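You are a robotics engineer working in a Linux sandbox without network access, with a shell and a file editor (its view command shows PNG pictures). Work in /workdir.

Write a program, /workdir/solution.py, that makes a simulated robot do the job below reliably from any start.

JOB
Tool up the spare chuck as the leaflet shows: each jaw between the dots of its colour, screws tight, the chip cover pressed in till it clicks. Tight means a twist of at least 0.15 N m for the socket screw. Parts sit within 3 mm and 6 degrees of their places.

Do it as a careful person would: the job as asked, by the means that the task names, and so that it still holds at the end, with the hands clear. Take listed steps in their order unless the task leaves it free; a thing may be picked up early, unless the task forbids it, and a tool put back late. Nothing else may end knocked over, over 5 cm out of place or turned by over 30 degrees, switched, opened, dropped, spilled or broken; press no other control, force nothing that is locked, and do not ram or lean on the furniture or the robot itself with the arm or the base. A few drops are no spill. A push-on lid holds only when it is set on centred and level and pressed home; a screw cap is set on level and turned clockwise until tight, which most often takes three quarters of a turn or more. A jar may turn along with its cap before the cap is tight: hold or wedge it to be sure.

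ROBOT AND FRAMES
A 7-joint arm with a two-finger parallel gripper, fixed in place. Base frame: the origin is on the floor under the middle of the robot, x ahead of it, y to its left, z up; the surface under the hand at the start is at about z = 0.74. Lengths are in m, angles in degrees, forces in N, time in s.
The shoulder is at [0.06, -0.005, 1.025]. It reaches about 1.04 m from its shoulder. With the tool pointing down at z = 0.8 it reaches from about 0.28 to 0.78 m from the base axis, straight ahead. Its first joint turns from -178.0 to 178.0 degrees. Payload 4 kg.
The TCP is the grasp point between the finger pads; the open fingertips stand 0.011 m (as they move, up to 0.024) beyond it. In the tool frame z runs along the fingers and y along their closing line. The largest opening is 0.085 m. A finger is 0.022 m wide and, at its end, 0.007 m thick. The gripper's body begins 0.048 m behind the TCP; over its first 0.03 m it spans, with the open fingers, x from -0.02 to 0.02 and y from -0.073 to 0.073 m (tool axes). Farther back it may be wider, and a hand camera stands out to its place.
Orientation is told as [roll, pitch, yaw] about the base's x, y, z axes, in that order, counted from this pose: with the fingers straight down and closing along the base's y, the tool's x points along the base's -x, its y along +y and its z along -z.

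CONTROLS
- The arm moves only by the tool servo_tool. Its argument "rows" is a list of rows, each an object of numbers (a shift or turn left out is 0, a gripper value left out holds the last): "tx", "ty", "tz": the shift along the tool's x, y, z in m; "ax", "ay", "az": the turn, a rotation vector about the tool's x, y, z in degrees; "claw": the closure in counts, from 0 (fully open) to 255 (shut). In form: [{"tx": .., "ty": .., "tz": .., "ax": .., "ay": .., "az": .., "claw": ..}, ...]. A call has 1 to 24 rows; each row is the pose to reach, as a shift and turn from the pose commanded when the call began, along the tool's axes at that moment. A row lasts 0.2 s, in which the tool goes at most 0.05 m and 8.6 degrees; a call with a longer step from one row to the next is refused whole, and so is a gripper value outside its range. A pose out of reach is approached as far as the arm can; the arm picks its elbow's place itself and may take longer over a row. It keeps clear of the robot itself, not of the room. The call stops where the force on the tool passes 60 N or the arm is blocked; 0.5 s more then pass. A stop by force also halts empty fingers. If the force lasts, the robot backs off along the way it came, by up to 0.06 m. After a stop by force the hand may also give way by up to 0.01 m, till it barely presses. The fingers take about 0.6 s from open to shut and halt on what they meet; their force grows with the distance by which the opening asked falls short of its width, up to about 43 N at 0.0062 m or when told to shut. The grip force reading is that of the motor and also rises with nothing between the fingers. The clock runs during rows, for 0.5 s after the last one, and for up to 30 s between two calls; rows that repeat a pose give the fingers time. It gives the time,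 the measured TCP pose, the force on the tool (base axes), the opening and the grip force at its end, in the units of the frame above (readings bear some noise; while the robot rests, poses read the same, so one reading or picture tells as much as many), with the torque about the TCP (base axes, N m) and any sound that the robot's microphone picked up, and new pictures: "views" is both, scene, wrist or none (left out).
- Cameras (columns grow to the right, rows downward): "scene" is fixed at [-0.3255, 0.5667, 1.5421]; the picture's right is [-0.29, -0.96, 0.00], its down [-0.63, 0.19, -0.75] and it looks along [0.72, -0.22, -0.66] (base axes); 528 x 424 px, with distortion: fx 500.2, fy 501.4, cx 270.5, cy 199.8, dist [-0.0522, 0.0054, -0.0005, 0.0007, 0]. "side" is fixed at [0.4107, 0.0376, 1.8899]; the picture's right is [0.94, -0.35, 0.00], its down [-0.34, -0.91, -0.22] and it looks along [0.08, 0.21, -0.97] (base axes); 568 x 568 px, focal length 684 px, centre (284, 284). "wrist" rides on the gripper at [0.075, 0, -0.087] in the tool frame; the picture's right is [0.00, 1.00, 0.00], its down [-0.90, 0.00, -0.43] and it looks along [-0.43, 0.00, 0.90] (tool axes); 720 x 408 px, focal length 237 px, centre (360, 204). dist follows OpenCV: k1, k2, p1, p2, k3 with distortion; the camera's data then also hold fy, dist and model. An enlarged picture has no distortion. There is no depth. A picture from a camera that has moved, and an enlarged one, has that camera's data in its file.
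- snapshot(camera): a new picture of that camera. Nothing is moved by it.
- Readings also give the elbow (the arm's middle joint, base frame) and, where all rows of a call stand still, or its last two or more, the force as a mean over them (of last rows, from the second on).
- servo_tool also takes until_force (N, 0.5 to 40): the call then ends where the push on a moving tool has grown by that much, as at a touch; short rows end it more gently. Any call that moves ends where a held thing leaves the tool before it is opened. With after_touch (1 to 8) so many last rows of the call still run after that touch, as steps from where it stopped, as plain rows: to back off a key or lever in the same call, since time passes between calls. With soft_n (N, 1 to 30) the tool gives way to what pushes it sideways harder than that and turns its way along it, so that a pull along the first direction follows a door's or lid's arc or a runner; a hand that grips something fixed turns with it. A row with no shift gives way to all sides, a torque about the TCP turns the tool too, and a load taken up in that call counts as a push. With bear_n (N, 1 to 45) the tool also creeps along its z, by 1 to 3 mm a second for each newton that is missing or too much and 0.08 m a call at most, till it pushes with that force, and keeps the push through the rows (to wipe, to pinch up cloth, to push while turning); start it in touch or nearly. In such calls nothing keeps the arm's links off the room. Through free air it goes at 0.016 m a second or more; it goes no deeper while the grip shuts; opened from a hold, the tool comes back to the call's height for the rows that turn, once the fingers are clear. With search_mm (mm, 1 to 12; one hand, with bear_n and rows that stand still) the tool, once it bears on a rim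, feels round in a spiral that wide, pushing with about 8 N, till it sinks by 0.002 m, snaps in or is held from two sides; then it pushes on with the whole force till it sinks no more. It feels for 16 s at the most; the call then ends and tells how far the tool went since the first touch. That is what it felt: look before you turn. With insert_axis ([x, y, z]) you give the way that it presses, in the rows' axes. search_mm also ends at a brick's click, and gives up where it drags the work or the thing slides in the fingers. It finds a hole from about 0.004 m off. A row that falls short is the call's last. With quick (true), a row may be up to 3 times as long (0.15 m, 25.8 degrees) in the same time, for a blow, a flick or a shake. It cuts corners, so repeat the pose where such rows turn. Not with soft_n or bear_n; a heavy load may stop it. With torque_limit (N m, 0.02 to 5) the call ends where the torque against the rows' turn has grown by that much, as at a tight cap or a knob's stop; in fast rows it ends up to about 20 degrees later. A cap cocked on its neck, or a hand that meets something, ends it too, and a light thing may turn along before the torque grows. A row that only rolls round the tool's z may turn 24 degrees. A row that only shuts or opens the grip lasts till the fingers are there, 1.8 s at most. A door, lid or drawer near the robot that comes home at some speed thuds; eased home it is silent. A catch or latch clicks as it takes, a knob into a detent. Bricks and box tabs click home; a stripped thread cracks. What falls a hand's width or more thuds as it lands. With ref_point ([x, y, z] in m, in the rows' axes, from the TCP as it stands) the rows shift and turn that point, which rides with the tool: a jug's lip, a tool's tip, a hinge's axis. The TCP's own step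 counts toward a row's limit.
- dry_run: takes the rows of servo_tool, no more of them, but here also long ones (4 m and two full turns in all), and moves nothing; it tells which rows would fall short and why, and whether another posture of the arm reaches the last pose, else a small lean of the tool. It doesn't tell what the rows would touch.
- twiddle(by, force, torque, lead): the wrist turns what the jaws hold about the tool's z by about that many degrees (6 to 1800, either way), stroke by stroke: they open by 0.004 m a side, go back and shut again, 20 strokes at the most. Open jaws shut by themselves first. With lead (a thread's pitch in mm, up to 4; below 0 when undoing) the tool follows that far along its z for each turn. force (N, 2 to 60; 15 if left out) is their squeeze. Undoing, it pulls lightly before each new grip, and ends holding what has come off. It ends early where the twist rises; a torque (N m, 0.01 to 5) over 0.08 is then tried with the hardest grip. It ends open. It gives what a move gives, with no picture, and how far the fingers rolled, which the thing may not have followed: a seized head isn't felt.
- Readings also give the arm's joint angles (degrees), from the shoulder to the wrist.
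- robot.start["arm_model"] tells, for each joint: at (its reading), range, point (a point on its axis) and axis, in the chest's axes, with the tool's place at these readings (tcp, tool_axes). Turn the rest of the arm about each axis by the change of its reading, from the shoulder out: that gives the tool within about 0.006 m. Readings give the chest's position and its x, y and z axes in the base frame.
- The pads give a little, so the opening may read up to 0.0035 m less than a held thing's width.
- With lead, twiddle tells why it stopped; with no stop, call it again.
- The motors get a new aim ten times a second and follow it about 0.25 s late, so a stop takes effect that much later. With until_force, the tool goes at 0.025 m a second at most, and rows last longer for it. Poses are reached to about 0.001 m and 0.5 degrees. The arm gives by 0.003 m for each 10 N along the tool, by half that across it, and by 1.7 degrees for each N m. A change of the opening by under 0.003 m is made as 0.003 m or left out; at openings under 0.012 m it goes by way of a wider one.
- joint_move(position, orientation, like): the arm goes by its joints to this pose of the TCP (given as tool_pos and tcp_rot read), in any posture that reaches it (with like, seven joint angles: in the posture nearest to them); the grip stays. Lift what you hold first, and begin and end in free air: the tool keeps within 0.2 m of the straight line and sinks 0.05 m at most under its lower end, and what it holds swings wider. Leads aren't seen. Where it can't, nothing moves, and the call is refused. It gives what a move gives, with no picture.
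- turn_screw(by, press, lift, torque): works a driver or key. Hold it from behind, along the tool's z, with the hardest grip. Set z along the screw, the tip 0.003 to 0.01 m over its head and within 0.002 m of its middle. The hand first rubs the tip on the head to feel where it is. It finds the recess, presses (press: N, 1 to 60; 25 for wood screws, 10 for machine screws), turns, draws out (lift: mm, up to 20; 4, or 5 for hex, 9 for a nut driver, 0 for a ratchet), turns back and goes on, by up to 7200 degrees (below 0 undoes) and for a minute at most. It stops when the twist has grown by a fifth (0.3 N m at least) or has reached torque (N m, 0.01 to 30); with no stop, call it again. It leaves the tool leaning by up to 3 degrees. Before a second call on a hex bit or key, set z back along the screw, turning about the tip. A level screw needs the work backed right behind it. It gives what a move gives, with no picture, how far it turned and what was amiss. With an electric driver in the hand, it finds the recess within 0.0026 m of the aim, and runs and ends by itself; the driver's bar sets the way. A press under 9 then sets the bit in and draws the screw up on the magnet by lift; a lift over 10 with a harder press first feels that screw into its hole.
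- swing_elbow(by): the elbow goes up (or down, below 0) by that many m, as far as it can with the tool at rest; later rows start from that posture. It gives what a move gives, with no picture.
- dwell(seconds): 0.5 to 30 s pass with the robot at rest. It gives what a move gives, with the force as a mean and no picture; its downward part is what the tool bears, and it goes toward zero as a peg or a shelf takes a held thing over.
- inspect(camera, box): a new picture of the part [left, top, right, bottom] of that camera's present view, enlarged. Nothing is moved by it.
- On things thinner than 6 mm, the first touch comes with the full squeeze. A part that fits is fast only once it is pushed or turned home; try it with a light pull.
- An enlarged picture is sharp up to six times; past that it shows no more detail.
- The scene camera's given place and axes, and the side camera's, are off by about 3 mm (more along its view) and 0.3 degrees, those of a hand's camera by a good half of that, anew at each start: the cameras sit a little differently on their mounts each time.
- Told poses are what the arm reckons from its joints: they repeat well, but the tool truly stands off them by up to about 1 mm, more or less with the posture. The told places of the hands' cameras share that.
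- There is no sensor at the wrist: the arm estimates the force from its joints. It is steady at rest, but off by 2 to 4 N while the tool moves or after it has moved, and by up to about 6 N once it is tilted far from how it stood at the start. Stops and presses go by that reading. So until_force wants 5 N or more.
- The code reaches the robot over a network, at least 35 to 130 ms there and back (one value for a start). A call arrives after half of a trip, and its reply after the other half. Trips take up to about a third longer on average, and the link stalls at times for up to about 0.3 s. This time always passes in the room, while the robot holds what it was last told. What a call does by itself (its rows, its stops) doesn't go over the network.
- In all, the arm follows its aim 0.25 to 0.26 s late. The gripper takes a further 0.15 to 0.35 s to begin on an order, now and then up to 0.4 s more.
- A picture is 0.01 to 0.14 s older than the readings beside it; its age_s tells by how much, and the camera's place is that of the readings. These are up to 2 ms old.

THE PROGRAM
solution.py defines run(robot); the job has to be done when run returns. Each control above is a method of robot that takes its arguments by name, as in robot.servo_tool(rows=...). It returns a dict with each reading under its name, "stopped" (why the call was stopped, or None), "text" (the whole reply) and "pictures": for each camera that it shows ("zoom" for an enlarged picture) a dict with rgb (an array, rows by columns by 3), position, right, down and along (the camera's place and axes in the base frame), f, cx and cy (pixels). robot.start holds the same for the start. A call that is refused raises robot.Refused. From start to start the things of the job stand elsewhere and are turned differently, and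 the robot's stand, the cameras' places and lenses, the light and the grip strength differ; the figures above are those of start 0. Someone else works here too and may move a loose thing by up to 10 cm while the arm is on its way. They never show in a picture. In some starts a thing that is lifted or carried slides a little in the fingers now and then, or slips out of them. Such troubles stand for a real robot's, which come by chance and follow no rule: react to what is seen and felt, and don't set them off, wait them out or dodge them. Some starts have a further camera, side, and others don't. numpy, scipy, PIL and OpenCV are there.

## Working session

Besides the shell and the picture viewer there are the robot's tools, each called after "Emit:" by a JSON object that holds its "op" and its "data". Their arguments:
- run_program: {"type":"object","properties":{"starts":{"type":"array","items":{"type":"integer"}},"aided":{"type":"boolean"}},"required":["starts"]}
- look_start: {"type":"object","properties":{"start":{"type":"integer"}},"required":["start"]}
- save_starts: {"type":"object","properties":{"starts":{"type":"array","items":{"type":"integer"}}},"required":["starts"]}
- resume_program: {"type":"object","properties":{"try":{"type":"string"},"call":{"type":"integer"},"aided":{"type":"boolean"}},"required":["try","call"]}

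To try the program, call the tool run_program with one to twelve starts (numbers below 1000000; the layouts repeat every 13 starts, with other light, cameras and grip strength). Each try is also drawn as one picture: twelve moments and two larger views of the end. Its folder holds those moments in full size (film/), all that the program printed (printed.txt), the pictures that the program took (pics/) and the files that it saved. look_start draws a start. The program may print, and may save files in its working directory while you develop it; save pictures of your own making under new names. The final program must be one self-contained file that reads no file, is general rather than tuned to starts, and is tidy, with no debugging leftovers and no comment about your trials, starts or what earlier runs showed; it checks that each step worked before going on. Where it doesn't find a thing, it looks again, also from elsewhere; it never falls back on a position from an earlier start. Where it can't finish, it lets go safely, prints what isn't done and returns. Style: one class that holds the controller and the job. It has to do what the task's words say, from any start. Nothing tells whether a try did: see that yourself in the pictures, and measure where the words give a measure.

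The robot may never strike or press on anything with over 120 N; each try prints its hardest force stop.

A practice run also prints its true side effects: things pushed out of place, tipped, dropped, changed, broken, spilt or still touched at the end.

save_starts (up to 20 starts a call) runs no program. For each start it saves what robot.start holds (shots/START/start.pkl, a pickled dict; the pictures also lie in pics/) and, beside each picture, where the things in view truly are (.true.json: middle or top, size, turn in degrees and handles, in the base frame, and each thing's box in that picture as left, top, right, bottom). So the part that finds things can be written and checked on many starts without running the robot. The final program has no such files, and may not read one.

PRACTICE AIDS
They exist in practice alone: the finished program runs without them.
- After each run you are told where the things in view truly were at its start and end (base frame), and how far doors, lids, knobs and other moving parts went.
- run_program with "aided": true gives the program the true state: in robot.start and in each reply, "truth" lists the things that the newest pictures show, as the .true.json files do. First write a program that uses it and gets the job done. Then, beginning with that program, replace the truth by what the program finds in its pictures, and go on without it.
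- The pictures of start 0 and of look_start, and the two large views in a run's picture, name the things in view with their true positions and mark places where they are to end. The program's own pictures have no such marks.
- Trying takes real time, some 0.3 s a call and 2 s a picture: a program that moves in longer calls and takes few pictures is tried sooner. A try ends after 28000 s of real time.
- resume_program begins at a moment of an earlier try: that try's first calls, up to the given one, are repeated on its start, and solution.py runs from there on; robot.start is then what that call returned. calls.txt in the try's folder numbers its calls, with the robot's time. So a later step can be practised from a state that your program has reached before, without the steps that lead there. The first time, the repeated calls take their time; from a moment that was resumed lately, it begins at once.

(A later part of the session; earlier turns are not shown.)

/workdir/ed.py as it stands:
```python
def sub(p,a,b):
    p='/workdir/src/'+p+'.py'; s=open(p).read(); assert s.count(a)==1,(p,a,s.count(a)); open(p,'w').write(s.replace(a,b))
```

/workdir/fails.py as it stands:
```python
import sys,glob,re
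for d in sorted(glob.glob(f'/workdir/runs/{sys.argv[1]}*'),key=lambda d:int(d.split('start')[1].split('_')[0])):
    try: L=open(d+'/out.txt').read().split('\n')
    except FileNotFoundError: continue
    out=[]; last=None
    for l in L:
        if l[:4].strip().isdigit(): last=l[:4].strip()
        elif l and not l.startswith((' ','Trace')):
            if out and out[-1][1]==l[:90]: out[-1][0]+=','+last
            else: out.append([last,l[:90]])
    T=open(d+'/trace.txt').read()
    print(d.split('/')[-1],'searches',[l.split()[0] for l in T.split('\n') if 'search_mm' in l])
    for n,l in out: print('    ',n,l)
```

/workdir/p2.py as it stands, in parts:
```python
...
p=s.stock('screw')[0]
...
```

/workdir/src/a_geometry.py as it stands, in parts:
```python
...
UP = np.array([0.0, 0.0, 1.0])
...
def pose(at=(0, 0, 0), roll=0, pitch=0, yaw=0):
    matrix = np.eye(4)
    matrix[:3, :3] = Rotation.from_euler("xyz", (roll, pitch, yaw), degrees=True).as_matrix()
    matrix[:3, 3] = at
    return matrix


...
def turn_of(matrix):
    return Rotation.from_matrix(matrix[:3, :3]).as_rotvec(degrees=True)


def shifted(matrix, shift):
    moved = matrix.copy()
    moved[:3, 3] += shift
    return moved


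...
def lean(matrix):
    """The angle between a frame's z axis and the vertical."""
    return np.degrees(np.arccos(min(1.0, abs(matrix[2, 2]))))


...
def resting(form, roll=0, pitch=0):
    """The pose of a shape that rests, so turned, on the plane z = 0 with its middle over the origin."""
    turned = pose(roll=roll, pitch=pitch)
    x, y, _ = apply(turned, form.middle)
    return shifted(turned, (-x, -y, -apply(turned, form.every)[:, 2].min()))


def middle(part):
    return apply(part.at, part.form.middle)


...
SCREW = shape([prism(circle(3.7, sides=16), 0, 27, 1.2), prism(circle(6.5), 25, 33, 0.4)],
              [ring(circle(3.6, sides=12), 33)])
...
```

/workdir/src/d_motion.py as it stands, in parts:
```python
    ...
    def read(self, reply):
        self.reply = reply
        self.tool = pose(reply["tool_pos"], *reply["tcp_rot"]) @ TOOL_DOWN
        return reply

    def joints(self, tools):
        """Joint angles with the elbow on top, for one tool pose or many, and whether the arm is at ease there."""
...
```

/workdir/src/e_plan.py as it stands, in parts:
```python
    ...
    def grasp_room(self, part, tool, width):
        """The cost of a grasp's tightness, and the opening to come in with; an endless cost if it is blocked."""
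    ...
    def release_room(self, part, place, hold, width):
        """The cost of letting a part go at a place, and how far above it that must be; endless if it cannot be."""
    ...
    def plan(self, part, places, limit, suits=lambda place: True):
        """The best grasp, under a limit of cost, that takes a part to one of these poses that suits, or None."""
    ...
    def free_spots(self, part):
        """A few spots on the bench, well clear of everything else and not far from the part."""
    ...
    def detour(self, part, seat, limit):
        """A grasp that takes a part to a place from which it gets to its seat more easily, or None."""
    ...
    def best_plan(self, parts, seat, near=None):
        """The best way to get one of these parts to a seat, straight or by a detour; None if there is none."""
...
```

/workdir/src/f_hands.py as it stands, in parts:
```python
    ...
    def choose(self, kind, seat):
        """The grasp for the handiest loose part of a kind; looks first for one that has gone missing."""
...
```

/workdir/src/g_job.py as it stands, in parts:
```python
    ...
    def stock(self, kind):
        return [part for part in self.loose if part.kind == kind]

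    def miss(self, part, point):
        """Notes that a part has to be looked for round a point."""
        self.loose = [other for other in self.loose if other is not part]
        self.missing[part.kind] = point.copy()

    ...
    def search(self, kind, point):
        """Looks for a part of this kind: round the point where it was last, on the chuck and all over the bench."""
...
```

```bash
cd /workdir && cat >> p2.py <<'EOF'
p.at=at
print('---')
spot=s.free_spots(p)[0]
place=pose(spot,yaw=90)@resting(SCREW,0,83)
print(s.plan(p,[place],np.inf))
for c,t,w,sp in G:
    if s.joints(t)[1][0] and s.grasp_room(p,t,w)[0]<np.inf and lean(t)<23:
        hold=inv(t)@p.at
        print(round(c),round(w*1000),round(lean(t)),s.grasp_room(p,t,w),s.release_room(p,place,hold,w),s.joints(place@inv(hold))[1],s.joints(shifted(t,.035*UP))[1],s.joints(t@pose((0,0,-.08)))[1])
EOF
OMP_NUM_THREADS=1 python3 p2.py | sed -n '/---/,$p' | head -30 | cut -c1-200
```

```text
---
namespace(cost=np.float64(70.35386440290002), part=namespace(kind='screw', form=namespace(points=array([[ 0.003, -0.001,  0.033],
       [ 0.003,  0.001,  0.033],
       [ 0.003,  0.003,  0.033],
       ...,
       [-0.002,  0.006,  0.025],
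       [-0.002,  0.006,  0.025],
       [-0.004,  0.005,  0.025]], shape=(444, 3)), tangents=array([[-0.259, -0.966,  0.   ],
       [ 0.259, -0.966,  0.   ],
       [ 0.707, -0.707,  0.   ],
       ...,
       [ 0.924,  0.383,  0.   ],
       [ 0.924,  0.383,  0.   ],
       [-0.793, -0.609,  0.   ]], shape=(444, 3)), left=array([[ 0.   ,  0.   ,  1.   ],
       [ 0.   ,  0.   ,  1.   ],
       [ 0.   ,  0.   ,  1.   ],
       ...,
       [-0.383,  0.924,  0.   ],
       [-0.   ,  0.   , -1.   ],
       [-0.   ,  0.   , -1.   ]], shape=(444, 3)), right=array([[ 0.   ,  0.   ,  1.   ],
       [ 0.   ,  0.   ,  1.   ],
       [ 0.   ,  0.   ,  1.   ],
       ...,
       [-0.271,  0.653, -0.707],
       [-0.271,  0.653, -0.707],
       [-0.43 ,  0.561, -0.707]], shape=(444, 3)), crease=array([ True,  True,  True,  True,  True,  True,  True,  True,  True,  True,  True,  True, False, False, False, False, False, False, False, Fa
       False, False, False, False, False, False, False, False, False,  True, False,  True, False,  True, False, False, False, False, False, False, False, False, False, False, False, False, False,
       False, False, False, False, False, False, False, False, False, False, False,  True,  True, False,  True, False,  True,  True, False, False,  True, False, False, False, False, False, False,
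       False, False, False, False, False, False, False, False, False, False, False, False, False, False, False, False, False, False,  True, False, False, False, False, False, False, False, False,
       False, False, False, False,  True,  True, False, False,  True,  True,  True, False,  True, False, False, False, False, False, False, False, False, False, False, False, False, False, False,
```

```bash
cd /workdir && python3 - <<'EOF'
t=open('p2.py').read(); t=t[:t.index("print('---')")]+'''print('---')
import collections
C=collections.Counter()
rr=s.release_room
def spy(part,place,hold,w):
    r=rr(part,place,hold,w); C[round(w*1000),round(lean(place)),round(lean(place@inv(hold))/10),r[0]<np.inf]+=1; return r
s.release_room=spy
s.detour(p,seat,140)
print(sorted(C.items()))
'''
open('p2.py','w').write(t)
EOF
OMP_NUM_THREADS=1 python3 p2.py | sed -n '/---/,$p' | head -30 | cut -c1-1200
```

```text
---
[((7, 83, 0, False), 60), ((7, 83, 1, False), 12), ((33, 83, 4, False), 52), ((33, 83, 5, False), 12), ((33, 83, 6, False), 880), ((33, 83, 7, False), 1528), ((33, 83, 8, False), 1102), ((33, 83, 9, False), 1074)]
```

```bash
cd /workdir && python3 - <<'EOF'
from ed import sub
sub('e_plan','self.release_room(part, seat, holds[pick], widths[pick])[0]','self.release_room(part, seat, inv(holds[pick]), widths[pick])[0]')
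EOF
export OMP_NUM_THREADS=1; (python3 t10.py 101 102 103 104 105 106 > o1.txt 2>&1 &  python3 t10.py 107 108 109 110 111 112 > o2.txt 2>&1; wait); cat o1.txt o2.txt | cut -c1-190
```

```text
101 10 chuck [0.642 0.218] 13 parts 40 spots 6.6
   screw      [0.525 0.121 0.746] lean 83 cost  17 tilt  0/ 0 w 0.014 op 0.026 x 0.0 d 5.7 drop 0 cpu 0.8+0.0  DETOUR [0.42  0.195 0.744] lean 83
   screw      [0.42  0.211 0.746] lean 83 cost 105 tilt 42/40 w 0.014 op 0.026 x 4.8 d 2.4 drop 3 cpu 0.3+0.1  
102 11 chuck [0.536 0.324] 13 parts 31 spots 5.3
   jaw key    [0.422 0.302 0.748] lean  0 cost  75 tilt  7/ 7 w 0.012 op 0.024 x -4.8 d 2.7 drop 0 cpu 1.4+0.1  
   screw      [0.458 0.138 0.746] lean 83 cost 101 tilt 42/41 w 0.014 op 0.026 x 4.8 d 2.4 drop 3 cpu 0.3+0.1  
   stop post  [0.555 0.458 0.748] lean 89 cost  13 tilt  0/ 0 w 0.016 op 0.028 x -0.0 d 6.6 drop 0 cpu 0.5+0.1  DETOUR [0.332 0.352 0.748] lean 89
   stop post  [0.332 0.378 0.748] lean 89 cost 103 tilt 31/57 w 0.016 op 0.028 x 5.1 d 4.1 drop 0 cpu 0.1+0.1  
103 12 chuck [0.609 0.184] 13 parts 41 spots 5.3
   jaw key    [0.26  0.23  0.748] lean  0 cost  30 tilt  6/ 6 w 0.020 op 0.032 x -2.9 d 3.6 drop 0 cpu 0.1+0.1  
   screw      [0.751 0.082 0.746] lean 83 cost  10 tilt  0/ 0 w 0.014 op 0.026 x 0.0 d 5.7 drop 0 cpu 0.8+0.1  DETOUR [0.464 0.339 0.744] lean 83
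   screw      [0.464 0.322 0.746] lean 83 cost 116 tilt 31/50 w 0.014 op 0.026 x 4.0 d 2.5 drop 3 cpu 0.3+0.1  
   stop post  [ 0.864 -0.164  0.765] lean  0 cost  30 tilt 21/21 w 0.016 op 0.028 x 0.7 d 12.7 drop 0 cpu 0.1+0.1  
104 0 chuck [0.501 0.36 ] 13 parts 33 spots 5.3
   yellow jaw [0.289 0.731 0.758] lean  0 cost  27 tilt 13/13 w 0.024 op 0.036 x 0.5 d 7.1 drop 0 cpu 0.3+0.0  DETOUR [0.105 0.612 0.74 ] lean 0
   screw      [0.394 0.215 0.746] lean 83 cost  99 tilt 42/41 w 0.014 op 0.026 x 4.8 d 2.4 drop 3 cpu 0.4+0.1  
   screw      [0.483 0.232 0.746] lean 83 cost  61 tilt  7/ 6 w 0.014 op 0.026 x -3.5 d 4.0 drop 0 cpu 1.4+0.2  DETOUR [0.385 0.518 0.744] lean 83
   screw      [0.373 0.53  0.746] lean 83 cost 122 tilt 31/51 w 0.014 op 0.026 x 4.0 d 2.5 drop 3 cpu 0.4+0.2  
105 1 chuck [ 0.51  -0.251] 12 parts 31 spots 5.9
   screw      [ 0.463 -0.385  0.746] lean 83 cost 118 tilt 31/50 w 0.014 op 0.026 x 4.0 d 2.5 drop 3 cpu 0.3+0.2  
   NO PLAN stop post [] 0.0
106 2 chuck [0.362 0.432] 13 parts 35 spots 5.1
   jaw key    [0.407 0.533 0.748] lean  0 cost  31 tilt  0/ 0 w 0.020 op 0.032 x -6.2 d 4.2 drop 0 cpu 0.3+0.1  
   screw      [0.366 0.266 0.746] lean 83 cost 117 tilt 31/50 w 0.014 op 0.026 x 4.0 d 2.5 drop 3 cpu 0.4+0.1  
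107 3 chuck [0.501 0.361] 13 parts 23 spots 6.1
   screw      [0.447 0.19  0.746] lean 83 cost 101 tilt 42/40 w 0.014 op 0.026 x 4.8 d 2.4 drop 3 cpu 0.5+0.2  
108 4 chuck [ 0.51  -0.197] 13 parts 35 spots 6.5
109 5 chuck [0.573 0.289] 13 parts 40 spots 4.8
   jaw key    [0.566 0.566 0.748] lean  0 cost  44 tilt 13/14 w 0.020 op 0.032 x -0.8 d 2.4 drop 0 cpu 0.2+0.1  
   screw      [0.589 0.082 0.746] lean 83 cost 131 tilt 21/60 w 0.014 op 0.026 x 0.6 d 2.0 drop 3 cpu 0.3+0.1  
110 6 chuck [ 0.509 -0.201] 13 parts 33 spots 5.6
   jaw key    [0.327 0.075 0.748] lean  0 cost  33 tilt  7/ 7 w 0.012 op 0.024 x -0.1 d 3.3 drop 0 cpu 0.1+0.1  
   screw      [ 0.417 -0.304  0.746] lean 83 cost 123 tilt 31/51 w 0.014 op 0.026 x 4.0 d 2.5 drop 3 cpu 0.2+0.3  
   stop post  [ 0.604 -0.615  0.765] lean  0 cost  32 tilt 21/22 w 0.016 op 0.028 x 0.7 d 12.7 drop 0 cpu 0.3+0.3  
   stop post  [ 0.602 -0.331  0.748] lean 89 cost  20 tilt  0/ 0 w 0.051 op 0.063 x 0.0 d 6.0 drop 0 cpu 0.7+0.1  DETOUR [ 0.296 -0.534  0.748] lean 89
   stop post  [ 0.314 -0.516  0.748] lean 89 cost 103 tilt 31/57 w 0.016 op 0.028 x 5.1 d 4.1 drop 0 cpu 0.1+0.1  
111 7 chuck [0.644 0.218] 13 parts 37 spots 5.0
   screw      [0.514 0.065 0.746] lean 83 cost  19 tilt  0/ 0 w 0.033 op 0.045 x 0.0 d 4.2 drop 0 cpu 0.6+0.0  DETOUR [0.4   0.225 0.744] lean 83
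   screw      [0.4   0.241 0.746] lean 83 cost 104 tilt 42/40 w 0.014 op 0.026 x 4.8 d 2.4 drop 3 cpu 0.3+0.1  
112 8 chuck [ 0.658 -0.202] 13 parts 37 spots 4.7
   jaw key    [ 0.729 -0.109  0.748] lean  0 cost  34 tilt  0/ 0 w 0.020 op 0.032 x -6.2 d 4.2 drop 0 cpu 2.4+0.1  
   jaw key    [ 0.796 -0.147  0.748] lean  0 cost  54 tilt 13/13 w 0.012 op 0.024 x -2.8 d 3.0 drop 0 cpu 2.1+0.1  
   jaw key    [ 0.661 -0.092  0.748] lean  0 cost  95 tilt  7/ 7 w 0.020 op 0.026 x -7.6 d 2.8 drop 0 cpu 1.7+0.1  
   screw      [ 0.51  -0.353  0.746] lean 83 cost 131 tilt 21/60 w 0.014 op 0.026 x 0.6 d 2.0 drop 3 cpu 0.5+0.2  
```

```bash
cd /workdir && python3 - <<'EOF'
from ed import sub
sub('f_hands','''    def choose(self, kind, seat):
        """The grasp for the handiest loose part of a kind; looks first for one that has gone missing."""
        if kind in self.missing or not self.stock(kind):
            self.search(kind, self.missing.pop(kind, None))
        parts = sorted(self.stock(kind), key=lambda part: -part.score)[:4]
        if plan := self.best_plan(parts, seat):
            return plan
        if parts:
            self.miss(parts[0], middle(parts[0]))
        raise RuntimeError("it cannot be taken as it lies" if parts else "it was not found")

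    def fetch(self, kind, seat):
        """Looks closely at a part, grips it and lifts it. Returns the pose to which it is to be brought."""
        plan = self.choose(kind, seat)
''','''    def choose(self, step):
        """The grasp for the handiest loose part for a step; looks first for one that has gone missing."""
        if step.kind in self.missing or not self.stock(step.kind):
            self.search(step.kind, self.missing.pop(step.kind, None))
        parts = sorted(self.stock(step.kind), key=lambda part: -part.score)[:4]
        if plan := self.best_plan(parts, step.at):
            return plan
        if parts:
            self.miss(parts[0], middle(parts[0]))
            raise RuntimeError("it cannot be taken as it lies")
        step.failures += 2
        raise RuntimeError("it was not found")

    def fetch(self, step):
        """Looks closely at a part, grips it and lifts it. Returns the pose to which it is to be brought."""
        plan = self.choose(step)
''')
sub('f_hands','''if other.kind == kind]''','''if other.kind == step.kind]''')
sub('f_hands','''            plan = self.best_plan(seen, seat, point)
            if plan is None:
                plan = self.choose(kind, seat)
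                continue
            step = inv(self.tool) @ plan.tool
            if norm(middle(plan.part) - point) < 0.02 and norm(step[:2, 3]) < 0.02 and norm(turn_of(step)) < 25:''','''            plan = self.best_plan(seen, step.at, point)
            if plan is None:
                plan = self.choose(step)
                continue
            move = inv(self.tool) @ plan.tool
            if norm(middle(plan.part) - point) < 0.02 and norm(move[:2, 3]) < 0.02 and norm(turn_of(move)) < 25:''')
sub('f_hands','self.fetch(step.kind, step.at)','self.fetch(step)')
sub('c_vision','''            kernel = (inside / inside.sum() - rim / rim.sum())''','''            kernel = (inside / max(1, inside.sum()) - rim / max(1, rim.sum()))''')
EOF
python3 build.py dev
```

```text
1680 lines
```

Emit:
{"op": "run_program", "data": {"starts": [200,201,202,203,204,205,206,207,208,209,210,211], "aided": true}}

```text
start 200: the program ran to its end; ended at 884 s after 432 calls; force stops 0; side effects: none; picture: runs/020_start200/film.png
truly, at the start (base frame, m): jaw key middle [0.567, 0.568, 0.748], turned 2.0 degrees; top jaw middle [0.498, 0.47, 0.758], turned 47.0 degrees; stop post middle [0.491, 0.4, 0.765], turned -156.0 degrees; jaw key middle [0.576, 0.442, 0.748], turned 63.0 degrees; top jaw middle [0.358, 0.294, 0.758], turned -102.0 degrees; stop post middle [0.684, 0.334, 0.765], turned -52.0 degrees; jaw key middle [0.329, 0.369, 0.748], turned 137.0 degrees; top jaw middle [0.374, 0.623, 0.758], turned 83.0 degrees; stop post middle [0.7, 0.256, 0.765], turned -131.0 degrees; socket screw middle [0.59, 0.083, 0.745], turned 153.0 degrees; socket screw middle [0.696, 0.023, 0.762], turned -56.0 degrees; socket screw middle [0.725, -0.02, 0.762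], turned -56.0 degrees; chip cover middle [0.39, 0.419, 0.755], turned 179.0 degrees
truly, at the end (base frame, m): jaw key middle [0.534, 0.3, 0.821], turned -15.0 degrees; top jaw middle [0.61, 0.327, 0.838], turned 45.0 degrees; stop post middle [0.557, 0.348, 0.823], turned -171.0 degrees; jaw key middle [0.601, 0.318, 0.821], turned 45.0 degrees; top jaw middle [0.522, 0.304, 0.838], turned 164.0 degrees; stop post middle [0.53, 0.248, 0.823], turned -54.0 degrees; jaw key middle [0.583, 0.251, 0.821], turned 105.0 degrees; top jaw middle [0.586, 0.238, 0.838], turned -75.0 degrees; stop post middle [0.631, 0.274, 0.823], turned -131.0 degrees; socket screw middle [0.509, 0.307, 0.829], turned -1.0 degrees; socket screw middle [0.619, 0.337, 0.829], turned -131.0 degrees; socket screw middle [0.59, 0.226, 0.829], turned -146.0 degrees; chip cover middle [0.573, 0.29, 0.817], turned 134.0 degrees; t-handle hex key middle [0.779, 0.197, 0.803], turned -72.0 degrees; hex key holder middle [0.779, 0.197, 0.76], turned -72.0 degrees; leaflet middle [0.795, 0.532, 0.873], turned -47.0 degrees
The chuck is tooled up.
END 432 884.2

start 201: the program ran to its end; ended at 917 s after 445 calls; force stops 0; side effects: none; picture: runs/020_start201/film.png
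truly, at the start (base frame, m): jaw key middle [0.603, 0.22, 0.748], turned 135.0 degrees; top jaw middle [0.463, -0.041, 0.758], turned 30.0 degrees; stop post middle [0.603, -0.33, 0.748], turned 165.0 degrees; jaw key middle [0.326, 0.077, 0.748], turned -90.0 degrees; top jaw middle [0.398, 0.048, 0.758], turned -26.0 degrees; stop post middle [0.352, -0.499, 0.765], turned 70.0 degrees; jaw key middle [0.343, -0.211, 0.748], turned 87.0 degrees; top jaw middle [0.516, 0.142, 0.758], turned -128.0 degrees; stop post middle [0.607, -0.616, 0.765], turned -114.0 degrees; socket screw middle [0.419, -0.303, 0.745], turned 121.0 degrees; socket screw middle [0.425, -0.448, 0.762], turned -88.0 degrees; socket screw middle [0.426, -0.5, 0.762], turned -88.0 degrees; chip cover middle [0.555, -0.064, 0.755], turned -93.0 degrees; leaflet middle [0.785, -0.106, 0.873], turned -78.0 degrees
truly, at the end (base frame, m): jaw key middle [0.49, -0.235, 0.821], turned 60.0 degrees; top jaw middle [0.563, -0.2, 0.838], turned 1.0 degrees; stop post middle [0.45, -0.2, 0.823], turned 135.0 degrees; jaw key middle [0.49, -0.165, 0.821], turned 120.0 degrees; top jaw middle [0.484, -0.154, 0.838], turned 120.0 degrees; stop post middle [0.54, -0.252, 0.823], turned 97.0 degrees; jaw key middle [0.55, -0.2, 0.821], turned 0.0 degrees; top jaw middle [0.483, -0.246, 0.838], turned -120.0 degrees; stop post middle [0.54, -0.148, 0.823], turned -113.0 degrees; socket screw middle [0.477, -0.143, 0.829], turned -16.0 degrees; socket screw middle [0.576, -0.2, 0.829], turned -175.0 degrees; socket screw middle [0.477, -0.257, 0.829], turned -145.0 degrees; chip cover middle [0.51, -0.2, 0.817], turned -108.0 degrees; t-handle hex key middle [0.629, -0.454, 0.803], turned -93.0 degrees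; leaflet middle [0.785, -0.106, 0.873], turned -78.0 degrees; hex key holder middle [0.629, -0.455, 0.76], turned -93.0 degrees
solution.py:1121: UserWarning: Gimbal lock detected. Setting third angle to zero since it is not possible to uniquely determine all angles.
  return self.grip(plan)
solution.py:1279: UserWarning: Gimbal lock detected. Setting third angle to zero since it is not possible to uniquely determine all angles.
  self.set_down(place)
The chuck is tooled up.
END 445 916.6

start 202: the program ran to its end; ended at 965 s after 465 calls; force stops 0; side effects: none; picture: runs/020_start202/film.png
truly, at the start (base frame, m): jaw key middle [0.32, 0.24, 0.748], turned -131.0 degrees; top jaw middle [0.623, 0.397, 0.758], turned 6.0 degrees; stop post middle [0.594, 0.006, 0.765], turned 166.0 degrees; jaw key middle [0.503, 0.493, 0.748], turned 86.0 degrees; top jaw middle [0.478, 0.342, 0.758], turned -149.0 degrees; stop post middle [0.873, 0.184, 0.765], turned 17.0 degrees; jaw key middle [0.408, 0.408, 0.748], turned -9.0 degrees; top jaw middle [0.39, 0.466, 0.758], turned 66.0 degrees; stop post middle [0.566, 0.067, 0.765], turned -120.0 degrees; socket screw middle [0.511, 0.066, 0.745], turned -121.0 degrees; socket screw middle [0.687, -0.091, 0.762], turned -40.0 degrees; socket screw middle [0.727, -0.124, 0.762], turned -40.0 degrees; chip cover middle [0.56, 0.439, 0.755], turned -22.0 degrees
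truly, at the end (base frame, m): jaw key middle [0.605, 0.23, 0.821], turned 166.0 degrees; top jaw middle [0.681, 0.257, 0.838], turned 45.0 degrees; stop post middle [0.701, 0.204, 0.823], turned -178.0 degrees; jaw key middle [0.654, 0.181, 0.821], turned 105.0 degrees; top jaw middle [0.592, 0.233, 0.838], turned 166.0 degrees; stop post middle [0.601, 0.177, 0.823], turned 31.0 degrees; jaw key middle [0.672, 0.247, 0.821], turned -135.0 degrees; top jaw middle [0.657, 0.168, 0.838], turned -75.0 degrees; stop post middle [0.628, 0.277, 0.823], turned -105.0 degrees; socket screw middle [0.58, 0.236, 0.829], turned 26.0 degrees; socket screw middle [0.69, 0.266, 0.829], turned -113.0 degrees; socket screw middle [0.661, 0.155, 0.829], turned -107.0 degrees; chip cover middle [0.643, 0.219, 0.817], turned -38.0 degrees; t-handle hex key middle [0.891, 0.059, 0.803], turned -53.0 degrees; leaflet middle [0.932, 0.334, 0.873], turned -44.0 degrees; hex key holder middle [0.891, 0.059, 0.76], turned -53.0 degrees
jaw (yellow): it slipped out of the fingers
The chuck is tooled up.
END 465 965.4

start 203: the program ran to its end; ended at 3306 s after 1814 calls; force stops 0; side effects: none; picture: runs/020_start203/film.png
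truly, at the start (base frame, m): jaw key middle [0.663, -0.09, 0.748], turned 62.0 degrees; top jaw middle [0.587, -0.005, 0.758], turned 27.0 degrees; stop post middle [0.483, -0.439, 0.765], turned -172.0 degrees; jaw key middle [0.731, -0.107, 0.748], turned 82.0 degrees; top jaw middle [0.667, 0.001, 0.758], turned -6.0 degrees; stop post middle [0.496, -0.533, 0.765], turned 114.0 degrees; jaw key middle [0.798, -0.145, 0.748], turned 124.0 degrees; top jaw middle [0.724, 0.085, 0.758], turned -157.0 degrees; stop post middle [0.526, -0.177, 0.765], turned 173.0 degrees; socket screw middle [0.513, -0.352, 0.745], turned 176.0 degrees; socket screw middle [0.572, -0.453, 0.762], turned -91.0 degrees; socket screw middle [0.572, -0.505, 0.762], turned -91.0 degrees; chip cover middle [0.624, 0.078, 0.755], turned -61.0 degrees
truly, at the end (base frame, m): jaw key middle [0.64, -0.235, 0.821], turned 60.0 degrees; top jaw middle [0.713, -0.2, 0.838], turned 0.0 degrees; stop post middle [0.483, -0.439, 0.765], turned -172.0 degrees; jaw key middle [0.7, -0.2, 0.821], turned 0.0 degrees; top jaw middle [0.634, -0.154, 0.838], turned 120.0 degrees; stop post middle [0.496, -0.533, 0.765], turned 114.0 degrees; jaw key middle [0.64, -0.165, 0.821], turned 120.0 degrees; top jaw middle [0.633, -0.246, 0.838], turned -120.0 degrees; stop post middle [0.526, -0.177, 0.765], turned 173.0 degrees; socket screw middle [0.726, -0.2, 0.859], turned -138.0 degrees; socket screw middle [0.726, -0.2, 0.829], turned 150.0 degrees; socket screw middle [0.627, -0.257, 0.829], turned 131.0 degrees; chip cover middle [0.66, -0.2, 0.817], turned -77.0 degrees
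ow 9: the arm was blocked; the commanded pose is now the measured one
screw (red): it could not be seen well enough to take it
screw (red): the arm did not arrive: None
screw (yellow): the screw turns without getting tight
screw (yellow): it cannot be taken as it lies
screw (yellow): it cannot be taken as it lies
screw (yellow): it cannot be taken as it lies
screw (yellow): it cannot be taken as it lies
screw (yellow): it cannot be taken as it lies
screw (yellow): it cannot be taken as it lies
screw (yellow): it cannot be taken as it lies
screw (yellow): it cannot be taken as it lies
Not done: screw (yellow), screw (blue), stop post (yellow), stop post (red), stop post (blue)
END 1814 3305.7

start 204: the program ran to its end; ended at 893 s after 431 calls; force stops 0; side effects: none; picture: runs/020_start204/film.png
truly, at the start (base frame, m): jaw key middle [0.481, 0.083, 0.748], turned -168.0 degrees; top jaw middle [0.463, 0.379, 0.758], turned 53.0 degrees; stop post middle [0.542, 0.047, 0.765], turned -176.0 degrees; jaw key middle [0.442, 0.252, 0.748], turned 78.0 degrees; top jaw middle [0.297, 0.375, 0.758], turned 51.0 degrees; stop post middle [0.583, 0.135, 0.765], turned 32.0 degrees; jaw key middle [0.365, 0.257, 0.748], turned 143.0 degrees; top jaw middle [0.345, 0.639, 0.758], turned -168.0 degrees; stop post middle [0.655, 0.173, 0.765], turned 51.0 degrees; socket screw middle [0.655, 0.063, 0.762], turned -35.0 degrees; socket screw middle [0.697, 0.033, 0.762], turned -35.0 degrees; socket screw middle [0.74, 0.004, 0.762], turned -35.0 degrees; chip cover middle [0.372, 0.468, 0.755], turned -131.0 degrees; t-handle hex key middle [0.754, 0.204, 0.803], turned -32.0 degrees; chuck parts holder middle [0.714, 0.058, 0.75], turned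 -35.0 degrees
truly, at the end (base frame, m): jaw key middle [0.583, 0.251, 0.821], turned -75.0 degrees; top jaw middle [0.61, 0.327, 0.838], turned 45.0 degrees; stop post middle [0.557, 0.348, 0.823], turned -145.0 degrees; jaw key middle [0.534, 0.3, 0.821], turned -15.0 degrees; top jaw middle [0.522, 0.304, 0.838], turned 165.0 degrees; stop post middle [0.631, 0.274, 0.823], turned 47.0 degrees; jaw key middle [0.601, 0.318, 0.821], turned 45.0 degrees; top jaw middle [0.586, 0.239, 0.838], turned -75.0 degrees; stop post middle [0.53, 0.247, 0.823], turned 66.0 degrees; socket screw middle [0.619, 0.336, 0.829], turned -167.0 degrees; socket screw middle [0.509, 0.307, 0.829], turned -108.0 degrees; socket screw middle [0.59, 0.226, 0.829], turned -121.0 degrees; chip cover middle [0.573, 0.29, 0.817], turned -146.0 degrees; t-handle hex key middle [0.754, 0.204, 0.803], turned -32.0 degrees; hex key holder middle [0.754, 0.204, 0.76], turned -32.0 degrees; leaflet middle [0.758, 0.551, 0.873], turned -51.0 degrees
The chuck is tooled up.
END 431 893.4

start 205: the program ran to its end; ended at 1109 s after 542 calls; force stops 0; side effects: none; picture: runs/020_start205/film.png
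truly, at the start (base frame, m): jaw key middle [0.558, 0.025, 0.748], turned 45.0 degrees; top jaw middle [0.516, 0.245, 0.758], turned 48.0 degrees; stop post middle [0.716, -0.104, 0.765], turned 92.0 degrees; jaw key middle [0.319, 0.289, 0.748], turned 149.0 degrees; top jaw middle [0.405, 0.314, 0.758], turned -147.0 degrees; stop post middle [0.664, 0.104, 0.765], turned -94.0 degrees; jaw key middle [0.526, 0.352, 0.748], turned -163.0 degrees; top jaw middle [0.423, 0.571, 0.758], turned -35.0 degrees; stop post middle [0.601, 0.009, 0.765], turned -133.0 degrees; socket screw middle [0.526, 0.122, 0.745], turned -178.0 degrees; socket screw middle [0.743, -0.035, 0.762], turned -45.0 degrees; socket screw middle [0.779, -0.072, 0.762], turned -45.0 degrees; chip cover middle [0.511, 0.408, 0.755], turned -52.0 degrees
truly, at the end (base frame, m): jaw key middle [0.654, 0.181, 0.821], turned -75.0 degrees; top jaw middle [0.681, 0.257, 0.838], turned 45.0 degrees; stop post middle [0.601, 0.177, 0.823], turned 11.0 degrees; jaw key middle [0.605, 0.23, 0.821], turned -14.0 degrees; top jaw middle [0.592, 0.233, 0.838], turned 166.0 degrees; stop post middle [0.628, 0.277, 0.823], turned -76.0 degrees; jaw key middle [0.672, 0.247, 0.821], turned 45.0 degrees; top jaw middle [0.657, 0.168, 0.838], turned -75.0 degrees; stop post middle [0.701, 0.204, 0.823], turned -117.0 degrees; socket screw middle [0.58, 0.236, 0.829], turned 38.0 degrees; socket screw middle [0.69, 0.266, 0.829], turned -110.0 degrees; socket screw middle [0.661, 0.155, 0.829], turned -111.0 degrees; chip cover middle [0.643, 0.219, 0.817], turned -80.0 degrees; t-handle hex key middle [0.835, 0.181, 0.803], turned -16.0 degrees; hex key holder middle [0.835, 0.181, 0.76], turned -16.0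 degrees; chuck parts holder middle [0.764, -0.014, 0.75], turned -45.0 degrees
solution.py:1121: UserWarning: Gimbal lock detected. Setting third angle to zero since it is not possible to uniquely determine all angles.
  return self.grip(plan)
solution.py:1279: UserWarning: Gimbal lock detected. Setting third angle to zero since it is not possible to uniquely determine all angles.
  self.set_down(place)
jaw key (yellow): it slipped out of the fingers
screw (blue): it slipped out of the fingers
stop post (red): it slipped out of the fingers
stop post (blue): it is no longer where it was
The chuck is tooled up.
END 542 1108.8

start 206: the program ran to its end; ended at 938 s after 467 calls; force stops 0; side effects: none; picture: runs/020_start206/film.png
truly, at the start (base frame, m): jaw key middle [0.424, 0.304, 0.748], turned 61.0 degrees; top jaw middle [0.419, 0.423, 0.758], turned 62.0 degrees; stop post middle [0.543, 0.476, 0.765], turned 150.0 degrees; jaw key middle [0.594, 0.453, 0.748], turned -68.0 degrees; top jaw middle [0.369, 0.496, 0.758], turned -146.0 degrees; stop post middle [0.557, 0.459, 0.748], turned 170.0 degrees; jaw key middle [0.33, 0.291, 0.748], turned 51.0 degrees; top jaw middle [0.26, 0.49, 0.758], turned 70.0 degrees; stop post middle [0.404, 0.235, 0.765], turned -172.0 degrees; socket screw middle [0.46, 0.14, 0.745], turned 127.0 degrees; socket screw middle [0.621, 0.082, 0.762], turned -46.0 degrees; socket screw middle [0.657, 0.045, 0.762], turned -46.0 degrees; chip cover middle [0.519, 0.562, 0.755], turned -53.0 degrees; chuck parts holder middle [0.643, 0.103, 0.75], turned -46.0 degrees; t-handle hex key middle [0.736, 0.252, 0.803], turned -66.0 degrees; hex key holder middle [0.736, 0.252, 0.76], turned -66.0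 degrees
truly, at the end (base frame, m): jaw key middle [0.499, 0.336, 0.821], turned -15.0 degrees; top jaw middle [0.575, 0.363, 0.838], turned 46.0 degrees; stop post middle [0.522, 0.383, 0.823], turned 151.0 degrees; jaw key middle [0.548, 0.287, 0.821], turned -75.0 degrees; top jaw middle [0.486, 0.339, 0.838], turned 165.0 degrees; stop post middle [0.495, 0.283, 0.823], turned -123.0 degrees; jaw key middle [0.566, 0.353, 0.821], turned 45.0 degrees; top jaw middle [0.551, 0.274, 0.838], turned -75.0 degrees; stop post middle [0.596, 0.31, 0.823], turned -172.0 degrees; socket screw middle [0.474, 0.342, 0.829], turned 44.0 degrees; socket screw middle [0.584, 0.372, 0.829], turned -101.0 degrees; socket screw middle [0.555, 0.261, 0.829], turned -119.0 degrees; chip cover middle [0.537, 0.325, 0.817], turned -76.0 degrees; t-handle hex key middle [0.736, 0.252, 0.803], turned -66.0 degrees; hex key holder middle [0.736, 0.252, 0.76], turned -66.0 degrees; leaflet middle [0.779, 0.511, 0.873], turned -46.0 degrees
solution.py:1121: UserWarning: Gimbal lock detected. Setting third angle to zero since it is not possible to uniquely determine all angles.
  return self.grip(plan)
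solution.py:1279: UserWarning: Gimbal lock detected. Setting third angle to zero since it is not possible to uniquely determine all angles.
  self.set_down(place)
chip cover: it slipped out of the fingers
The chuck is tooled up.
END 467 938.1

start 207: the program ran to its end; ended at 1010 s after 492 calls; force stops 0; side effects: none; picture: runs/020_start207/film.png
truly, at the start (base frame, m): jaw key middle [0.287, 0.375, 0.748], turned -135.0 degrees; top jaw middle [0.396, 0.212, 0.758], turned 74.0 degrees; stop post middle [0.501, -0.022, 0.765], turned 61.0 degrees; jaw key middle [0.509, 0.035, 0.748], turned -75.0 degrees; top jaw middle [0.56, 0.351, 0.758], turned 77.0 degrees; stop post middle [0.729, 0.038, 0.765], turned 61.0 degrees; jaw key middle [0.26, 0.229, 0.748], turned -89.0 degrees; top jaw middle [0.351, 0.296, 0.758], turned -95.0 degrees; stop post middle [0.863, -0.164, 0.765], turned 42.0 degrees; socket screw middle [0.75, 0.083, 0.745], turned 43.0 degrees; socket screw middle [0.697, -0.099, 0.762], turned -46.0 degrees; socket screw middle [0.733, -0.136, 0.762], turned -46.0 degrees; chip cover middle [0.526, 0.274, 0.755], turned -48.0 degrees; chuck parts holder middle [0.719, -0.078, 0.75], turned -46.0 degrees
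truly, at the end (base frame, m): jaw key middle [0.636, 0.212, 0.821], turned -135.0 degrees; top jaw middle [0.646, 0.221, 0.838], turned 46.0 degrees; stop post middle [0.666, 0.168, 0.823], turned 75.0 degrees; jaw key middle [0.618, 0.145, 0.821], turned -75.0 degrees; top jaw middle [0.557, 0.197, 0.838], turned 165.0 degrees; stop post middle [0.593, 0.242, 0.823], turned 75.0 degrees; jaw key middle [0.57, 0.194, 0.821], turned 165.0 degrees; top jaw middle [0.622, 0.133, 0.838], turned -74.0 degrees; stop post middle [0.566, 0.141, 0.823], turned 72.0 degrees; socket screw middle [0.544, 0.201, 0.829], turned 9.0 degrees; socket screw middle [0.625, 0.12, 0.829], turned -135.0 degrees; socket screw middle [0.655, 0.23, 0.829], turned -131.0 degrees; chip cover middle [0.608, 0.184, 0.817], turned -53.0 degrees; t-handle hex key middle [0.864, 0.04, 0.803], turned -34.0 degrees; hex key holder middle [0.864, 0.04, 0.76], turned -34.0 degrees; leaflet middle [0.795, 0.435, 0.873], turned -48.0 degrees
jaw key (red): it is no longer where it was
jaw (red): it slipped out of the fingers
The chuck is tooled up.
END 492 1009.8

start 208: the program ran to its end; ended at 922 s after 464 calls; force stops 0; side effects: none; picture: runs/020_start208/film.png
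truly, at the start (base frame, m): jaw key middle [0.259, 0.334, 0.748], turned 35.0 degrees; top jaw middle [0.32, 0.439, 0.758], turned 67.0 degrees; stop post middle [0.772, 0.071, 0.765], turned -73.0 degrees; jaw key middle [0.532, 0.49, 0.748], turned 172.0 degrees; top jaw middle [0.337, 0.628, 0.758], turned 34.0 degrees; stop post middle [0.51, 0.042, 0.765], turned 150.0 degrees; jaw key middle [0.319, 0.309, 0.748], turned 139.0 degrees; top jaw middle [0.288, 0.73, 0.758], turned 172.0 degrees; stop post middle [0.622, -0.013, 0.765], turned -53.0 degrees; socket screw middle [0.395, 0.216, 0.745], turned 88.0 degrees; socket screw middle [0.484, 0.232, 0.745], turned -83.0 degrees; socket screw middle [0.626, 0.057, 0.762], turned -45.0 degrees; chip cover middle [0.443, 0.562, 0.755], turned -66.0 degrees
truly, at the end (base frame, m): jaw key middle [0.53, 0.389, 0.821], turned -135.0 degrees; top jaw middle [0.54, 0.398, 0.838], turned 45.0 degrees; stop post middle [0.46, 0.318, 0.823], turned -43.0 degrees; jaw key middle [0.464, 0.371, 0.821], turned 165.0 degrees; top jaw middle [0.451, 0.374, 0.838], turned 165.0 degrees; stop post middle [0.487, 0.419, 0.823], turned -165.0 degrees; jaw key middle [0.513, 0.322, 0.821], turned 106.0 degrees; top jaw middle [0.516, 0.309, 0.838], turned -74.0 degrees; stop post middle [0.56, 0.345, 0.823], turned -23.0 degrees; socket screw middle [0.519, 0.297, 0.829], turned 158.0 degrees; socket screw middle [0.438, 0.378, 0.829], turned 26.0 degrees; socket screw middle [0.549, 0.407, 0.829], turned 169.0 degrees; chip cover middle [0.502, 0.361, 0.817], turned -81.0 degrees; t-handle hex key middle [0.698, 0.268, 0.803], turned -26.0 degrees; hex key holder middle [0.698, 0.268, 0.76], turned -26.0 degrees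; leaflet middle [0.631, 0.598, 0.873], turned -42.0 degrees
The chuck is tooled up.
END 464 922.4

start 209: the program ran to its end; ended at 963 s after 456 calls; force stops 0; side effects: none; picture: runs/020_start209/film.png
truly, at the start (base frame, m): jaw key middle [0.322, -0.184, 0.748], turned 43.0 degrees; top jaw middle [0.525, -0.038, 0.758], turned -11.0 degrees; stop post middle [0.603, -0.196, 0.765], turned -23.0 degrees; jaw key middle [0.534, 0.192, 0.748], turned -49.0 degrees; top jaw middle [0.441, -0.055, 0.758], turned -13.0 degrees; stop post middle [0.336, -0.51, 0.765], turned -102.0 degrees; jaw key middle [0.724, -0.001, 0.748], turned -108.0 degrees; top jaw middle [0.587, 0.063, 0.758], turned 83.0 degrees; stop post middle [0.311, -0.303, 0.765], turned -164.0 degrees; socket screw middle [0.464, -0.384, 0.745], turned 74.0 degrees; socket screw middle [0.414, -0.527, 0.762], turned -94.0 degrees; socket screw middle [0.41, -0.579, 0.762], turned -94.0 degrees; chip cover middle [0.607, -0.116, 0.755], turned -99.0 degrees
truly, at the end (base frame, m): jaw key middle [0.49, -0.215, 0.821], turned -60.0 degrees; top jaw middle [0.563, -0.25, 0.838], turned 0.0 degrees; stop post middle [0.45, -0.25, 0.823], turned -40.0 degrees; top jaw middle [0.484, -0.204, 0.838], turned 121.0 degrees; stop post middle [0.54, -0.198, 0.823], turned -59.0 degrees; jaw key middle [0.55, -0.25, 0.821], turned -180.0 degrees; top jaw middle [0.483, -0.296, 0.838], turned -120.0 degrees; stop post middle [0.54, -0.302, 0.823], turned -148.0 degrees; socket screw middle [0.477, -0.193, 0.829], turned -7.0 degrees; socket screw middle [0.576, -0.25, 0.829], turned 143.0 degrees; socket screw middle [0.477, -0.307, 0.829], turned 165.0 degrees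; chip cover middle [0.51, -0.25, 0.818], turned -131.0 degrees; t-handle hex key middle [0.598, -0.421, 0.803], turned -82.0 degrees; hex key holder middle [0.598, -0.421, 0.76], turned -82.0 degrees; leaflet middle [0.81, -0.343, 0.873], turned -78.0 degrees; chuck parts holder middle [0.443, -0.529, 0.75], turned -94.0 degrees
chip cover: it is no longer where it was
The chuck is tooled up.
END 456 962.8

start 210: the program ran to its end; ended at 1263 s after 624 calls; force stops 0; side effects: none; picture: runs/020_start210/film.png
truly, at the start (base frame, m): jaw key middle [0.405, 0.533, 0.748], turned 53.0 degrees; top jaw middle [0.211, 0.401, 0.758], turned 6.0 degrees; stop post middle [0.468, 0.422, 0.765], turned -68.0 degrees; jaw key middle [0.048, 0.63, 0.748], turned 41.0 degrees; top jaw middle [0.244, 0.568, 0.758], turned 64.0 degrees; stop post middle [0.261, 0.28, 0.765], turned 114.0 degrees; jaw key middle [0.388, 0.599, 0.748], turned -91.0 degrees; top jaw middle [0.171, 0.678, 0.758], turned -56.0 degrees; stop post middle [0.613, 0.18, 0.765], turned 59.0 degrees; socket screw middle [0.365, 0.265, 0.745], turned 126.0 degrees; socket screw middle [0.449, 0.127, 0.762], turned -46.0 degrees; socket screw middle [0.485, 0.09, 0.762], turned -46.0 degrees; chip cover middle [0.302, 0.656, 0.755], turned -39.0 degrees; t-handle hex key middle [0.555, 0.384, 0.803], turned -51.0 degrees; chuck parts holder middle [0.47, 0.148, 0.75], turned -46.0 degrees; hex key holder middle [0.555, 0.384, 0.76], turned -51.0 degrees
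truly, at the end (base frame, m): jaw key middle [0.322, 0.442, 0.821], turned -15.0 degrees; top jaw middle [0.398, 0.469, 0.838], turned 45.0 degrees; stop post middle [0.318, 0.389, 0.823], turned 79.0 degrees; jaw key middle [0.389, 0.46, 0.821], turned -135.0 degrees; top jaw middle [0.31, 0.445, 0.838], turned 166.0 degrees; stop post middle [0.345, 0.489, 0.823], turned 114.0 degrees; jaw key middle [0.371, 0.393, 0.821], turned 105.0 degrees; top jaw middle [0.374, 0.38, 0.838], turned -75.0 degrees; stop post middle [0.419, 0.416, 0.823], turned 89.0 degrees; socket screw middle [0.378, 0.368, 0.829], turned -179.0 degrees; socket screw middle [0.297, 0.448, 0.829], turned -135.0 degrees; socket screw middle [0.407, 0.478, 0.829], turned -150.0 degrees; chip cover middle [0.361, 0.431, 0.817], turned -55.0 degrees; t-handle hex key middle [0.555, 0.384, 0.803], turned -51.0 degrees; hex key holder middle [0.555, 0.384, 0.76], turned -51.0 degrees; leaflet middle [0.561, 0.652, 0.873], turned -45.0 degrees
solution.py:1121: UserWarning: Gimbal lock detected. Setting third angle to zero since it is not possible to uniquely determine all angles.
  return self.grip(plan)
solution.py:1279: UserWarning: Gimbal lock detected. Setting third angle to zero since it is not possible to uniquely determine all angles.
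  self.set_down(place)
jaw key (red): it slipped out of the fingers
jaw key (blue): it is no longer where it was
jaw key (blue): it slipped out of the fingers
stop post (blue): it slipped out of the fingers
stop post (blue): it is no longer where it was
The chuck is tooled up.
END 624 1262.9

start 211: the program ran to its end; ended at 963 s after 471 calls; force stops 0; side effects: none; picture: runs/020_start211/film.png
truly, at the start (base frame, m): jaw key middle [0.506, 0.49, 0.748], turned 124.0 degrees; top jaw middle [0.282, 0.429, 0.758], turned 65.0 degrees; stop post middle [0.687, -0.012, 0.765], turned 11.0 degrees; jaw key middle [0.334, 0.458, 0.748], turned 116.0 degrees; top jaw middle [0.27, 0.502, 0.758], turned 39.0 degrees; stop post middle [0.578, 0.046, 0.765], turned -7.0 degrees; jaw key middle [0.323, 0.307, 0.748], turned -28.0 degrees; top jaw middle [0.199, 0.543, 0.758], turned -102.0 degrees; stop post middle [0.595, -0.033, 0.765], turned 122.0 degrees; socket screw middle [0.449, 0.189, 0.745], turned 82.0 degrees; socket screw middle [0.607, 0.112, 0.762], turned -51.0 degrees; socket screw middle [0.64, 0.071, 0.762], turned -51.0 degrees; chip cover middle [0.436, 0.528, 0.755], turned -46.0 degrees; chuck parts holder middle [0.63, 0.131, 0.75], turned -51.0 degrees; t-handle hex key middle [0.73, 0.323, 0.803], turned -43.0 degrees
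truly, at the end (base frame, m): jaw key middle [0.512, 0.322, 0.821], turned 105.0 degrees; top jaw middle [0.54, 0.398, 0.838], turned 45.0 degrees; stop post middle [0.46, 0.318, 0.823], turned 56.0 degrees; jaw key middle [0.463, 0.371, 0.821], turned 165.0 degrees; top jaw middle [0.451, 0.374, 0.838], turned 165.0 degrees; stop post middle [0.56, 0.345, 0.823], turned 24.0 degrees; jaw key middle [0.531, 0.389, 0.821], turned -135.0 degrees; top jaw middle [0.516, 0.309, 0.838], turned -75.0 degrees; stop post middle [0.487, 0.419, 0.823], turned 166.0 degrees; socket screw middle [0.438, 0.378, 0.829], turned -78.0 degrees; socket screw middle [0.549, 0.407, 0.829], turned 177.0 degrees; socket screw middle [0.519, 0.297, 0.829], turned -109.0 degrees; chip cover middle [0.502, 0.361, 0.817], turned -61.0 degrees; t-handle hex key middle [0.73, 0.323, 0.803], turned -43.0 degrees; hex key holder middle [0.73, 0.323, 0.76], turned -43.0 degrees; leaflet middle [0.613, 0.646, 0.873], turned -62.0 degrees
screw (blue): it is no longer where it was
The chuck is tooled up.
END 471 962.6
```

```bash
cd /workdir; python3 fails.py 020 | cut -c1-200 | grep -v -e END -e tooled; grep -n "> do screw" runs/020_start203/out.txt | head -5
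```

```text
020_start200 searches ['91']
020_start201 searches []
020_start202 searches []
     154 jaw (yellow): it slipped out of the fingers
020_start203 searches ['72', '451', '455', '523', '525']
     83 jaw key (yellow): it is no longer where it was
     325 screw (red): the screw turns without getting tight
     456 screw (red): it does not go in
     459 putting it back: the arm did not arrive: None
     526 screw (red): it does not go in
     528 putting it back: the arm did not arrive: stopped in row 9: the arm was blocked; the comman
     939 screw (red): it could not be seen well enough to take it
     972 screw (red): the arm did not arrive: None
     1160 screw (yellow): the screw turns without getting tight
     1265,1343,1422,1500,1578,1657,1735,1813 screw (yellow): it cannot be taken as it lies
     1813 Not done: screw (yellow), screw (blue), stop post (yellow), stop post (red), stop post (bl
020_start204 searches ['112']
020_start205 searches []
     83 jaw key (yellow): it slipped out of the fingers
     361 screw (blue): it slipped out of the fingers
     446 stop post (red): it slipped out of the fingers
     496 stop post (blue): it is no longer where it was
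020_start206 searches ['66', '392']
     38 chip cover: it slipped out of the fingers
020_start207 searches []
     61 jaw key (red): it is no longer where it was
     136 jaw (red): it slipped out of the fingers
020_start208 searches []
020_start209 searches ['68', '96', '140']
     38 chip cover: it is no longer where it was
020_start210 searches ['181']
     58 jaw key (red): it slipped out of the fingers
     94 jaw key (blue): it is no longer where it was
     136 jaw key (blue): it slipped out of the fingers
     521 stop post (blue): it slipped out of the fingers
     579 stop post (blue): it is no longer where it was
020_start211 searches []
     297 screw (blue): it is no longer where it was
194: 202  308.5  > do screw (red)
288: 348  680.6  > do screw (red)
358: 476  903.3  > do screw (red)
436: 545 1041.5  > do screw (red)
523: 940 1698.6  > do screw (red)
```

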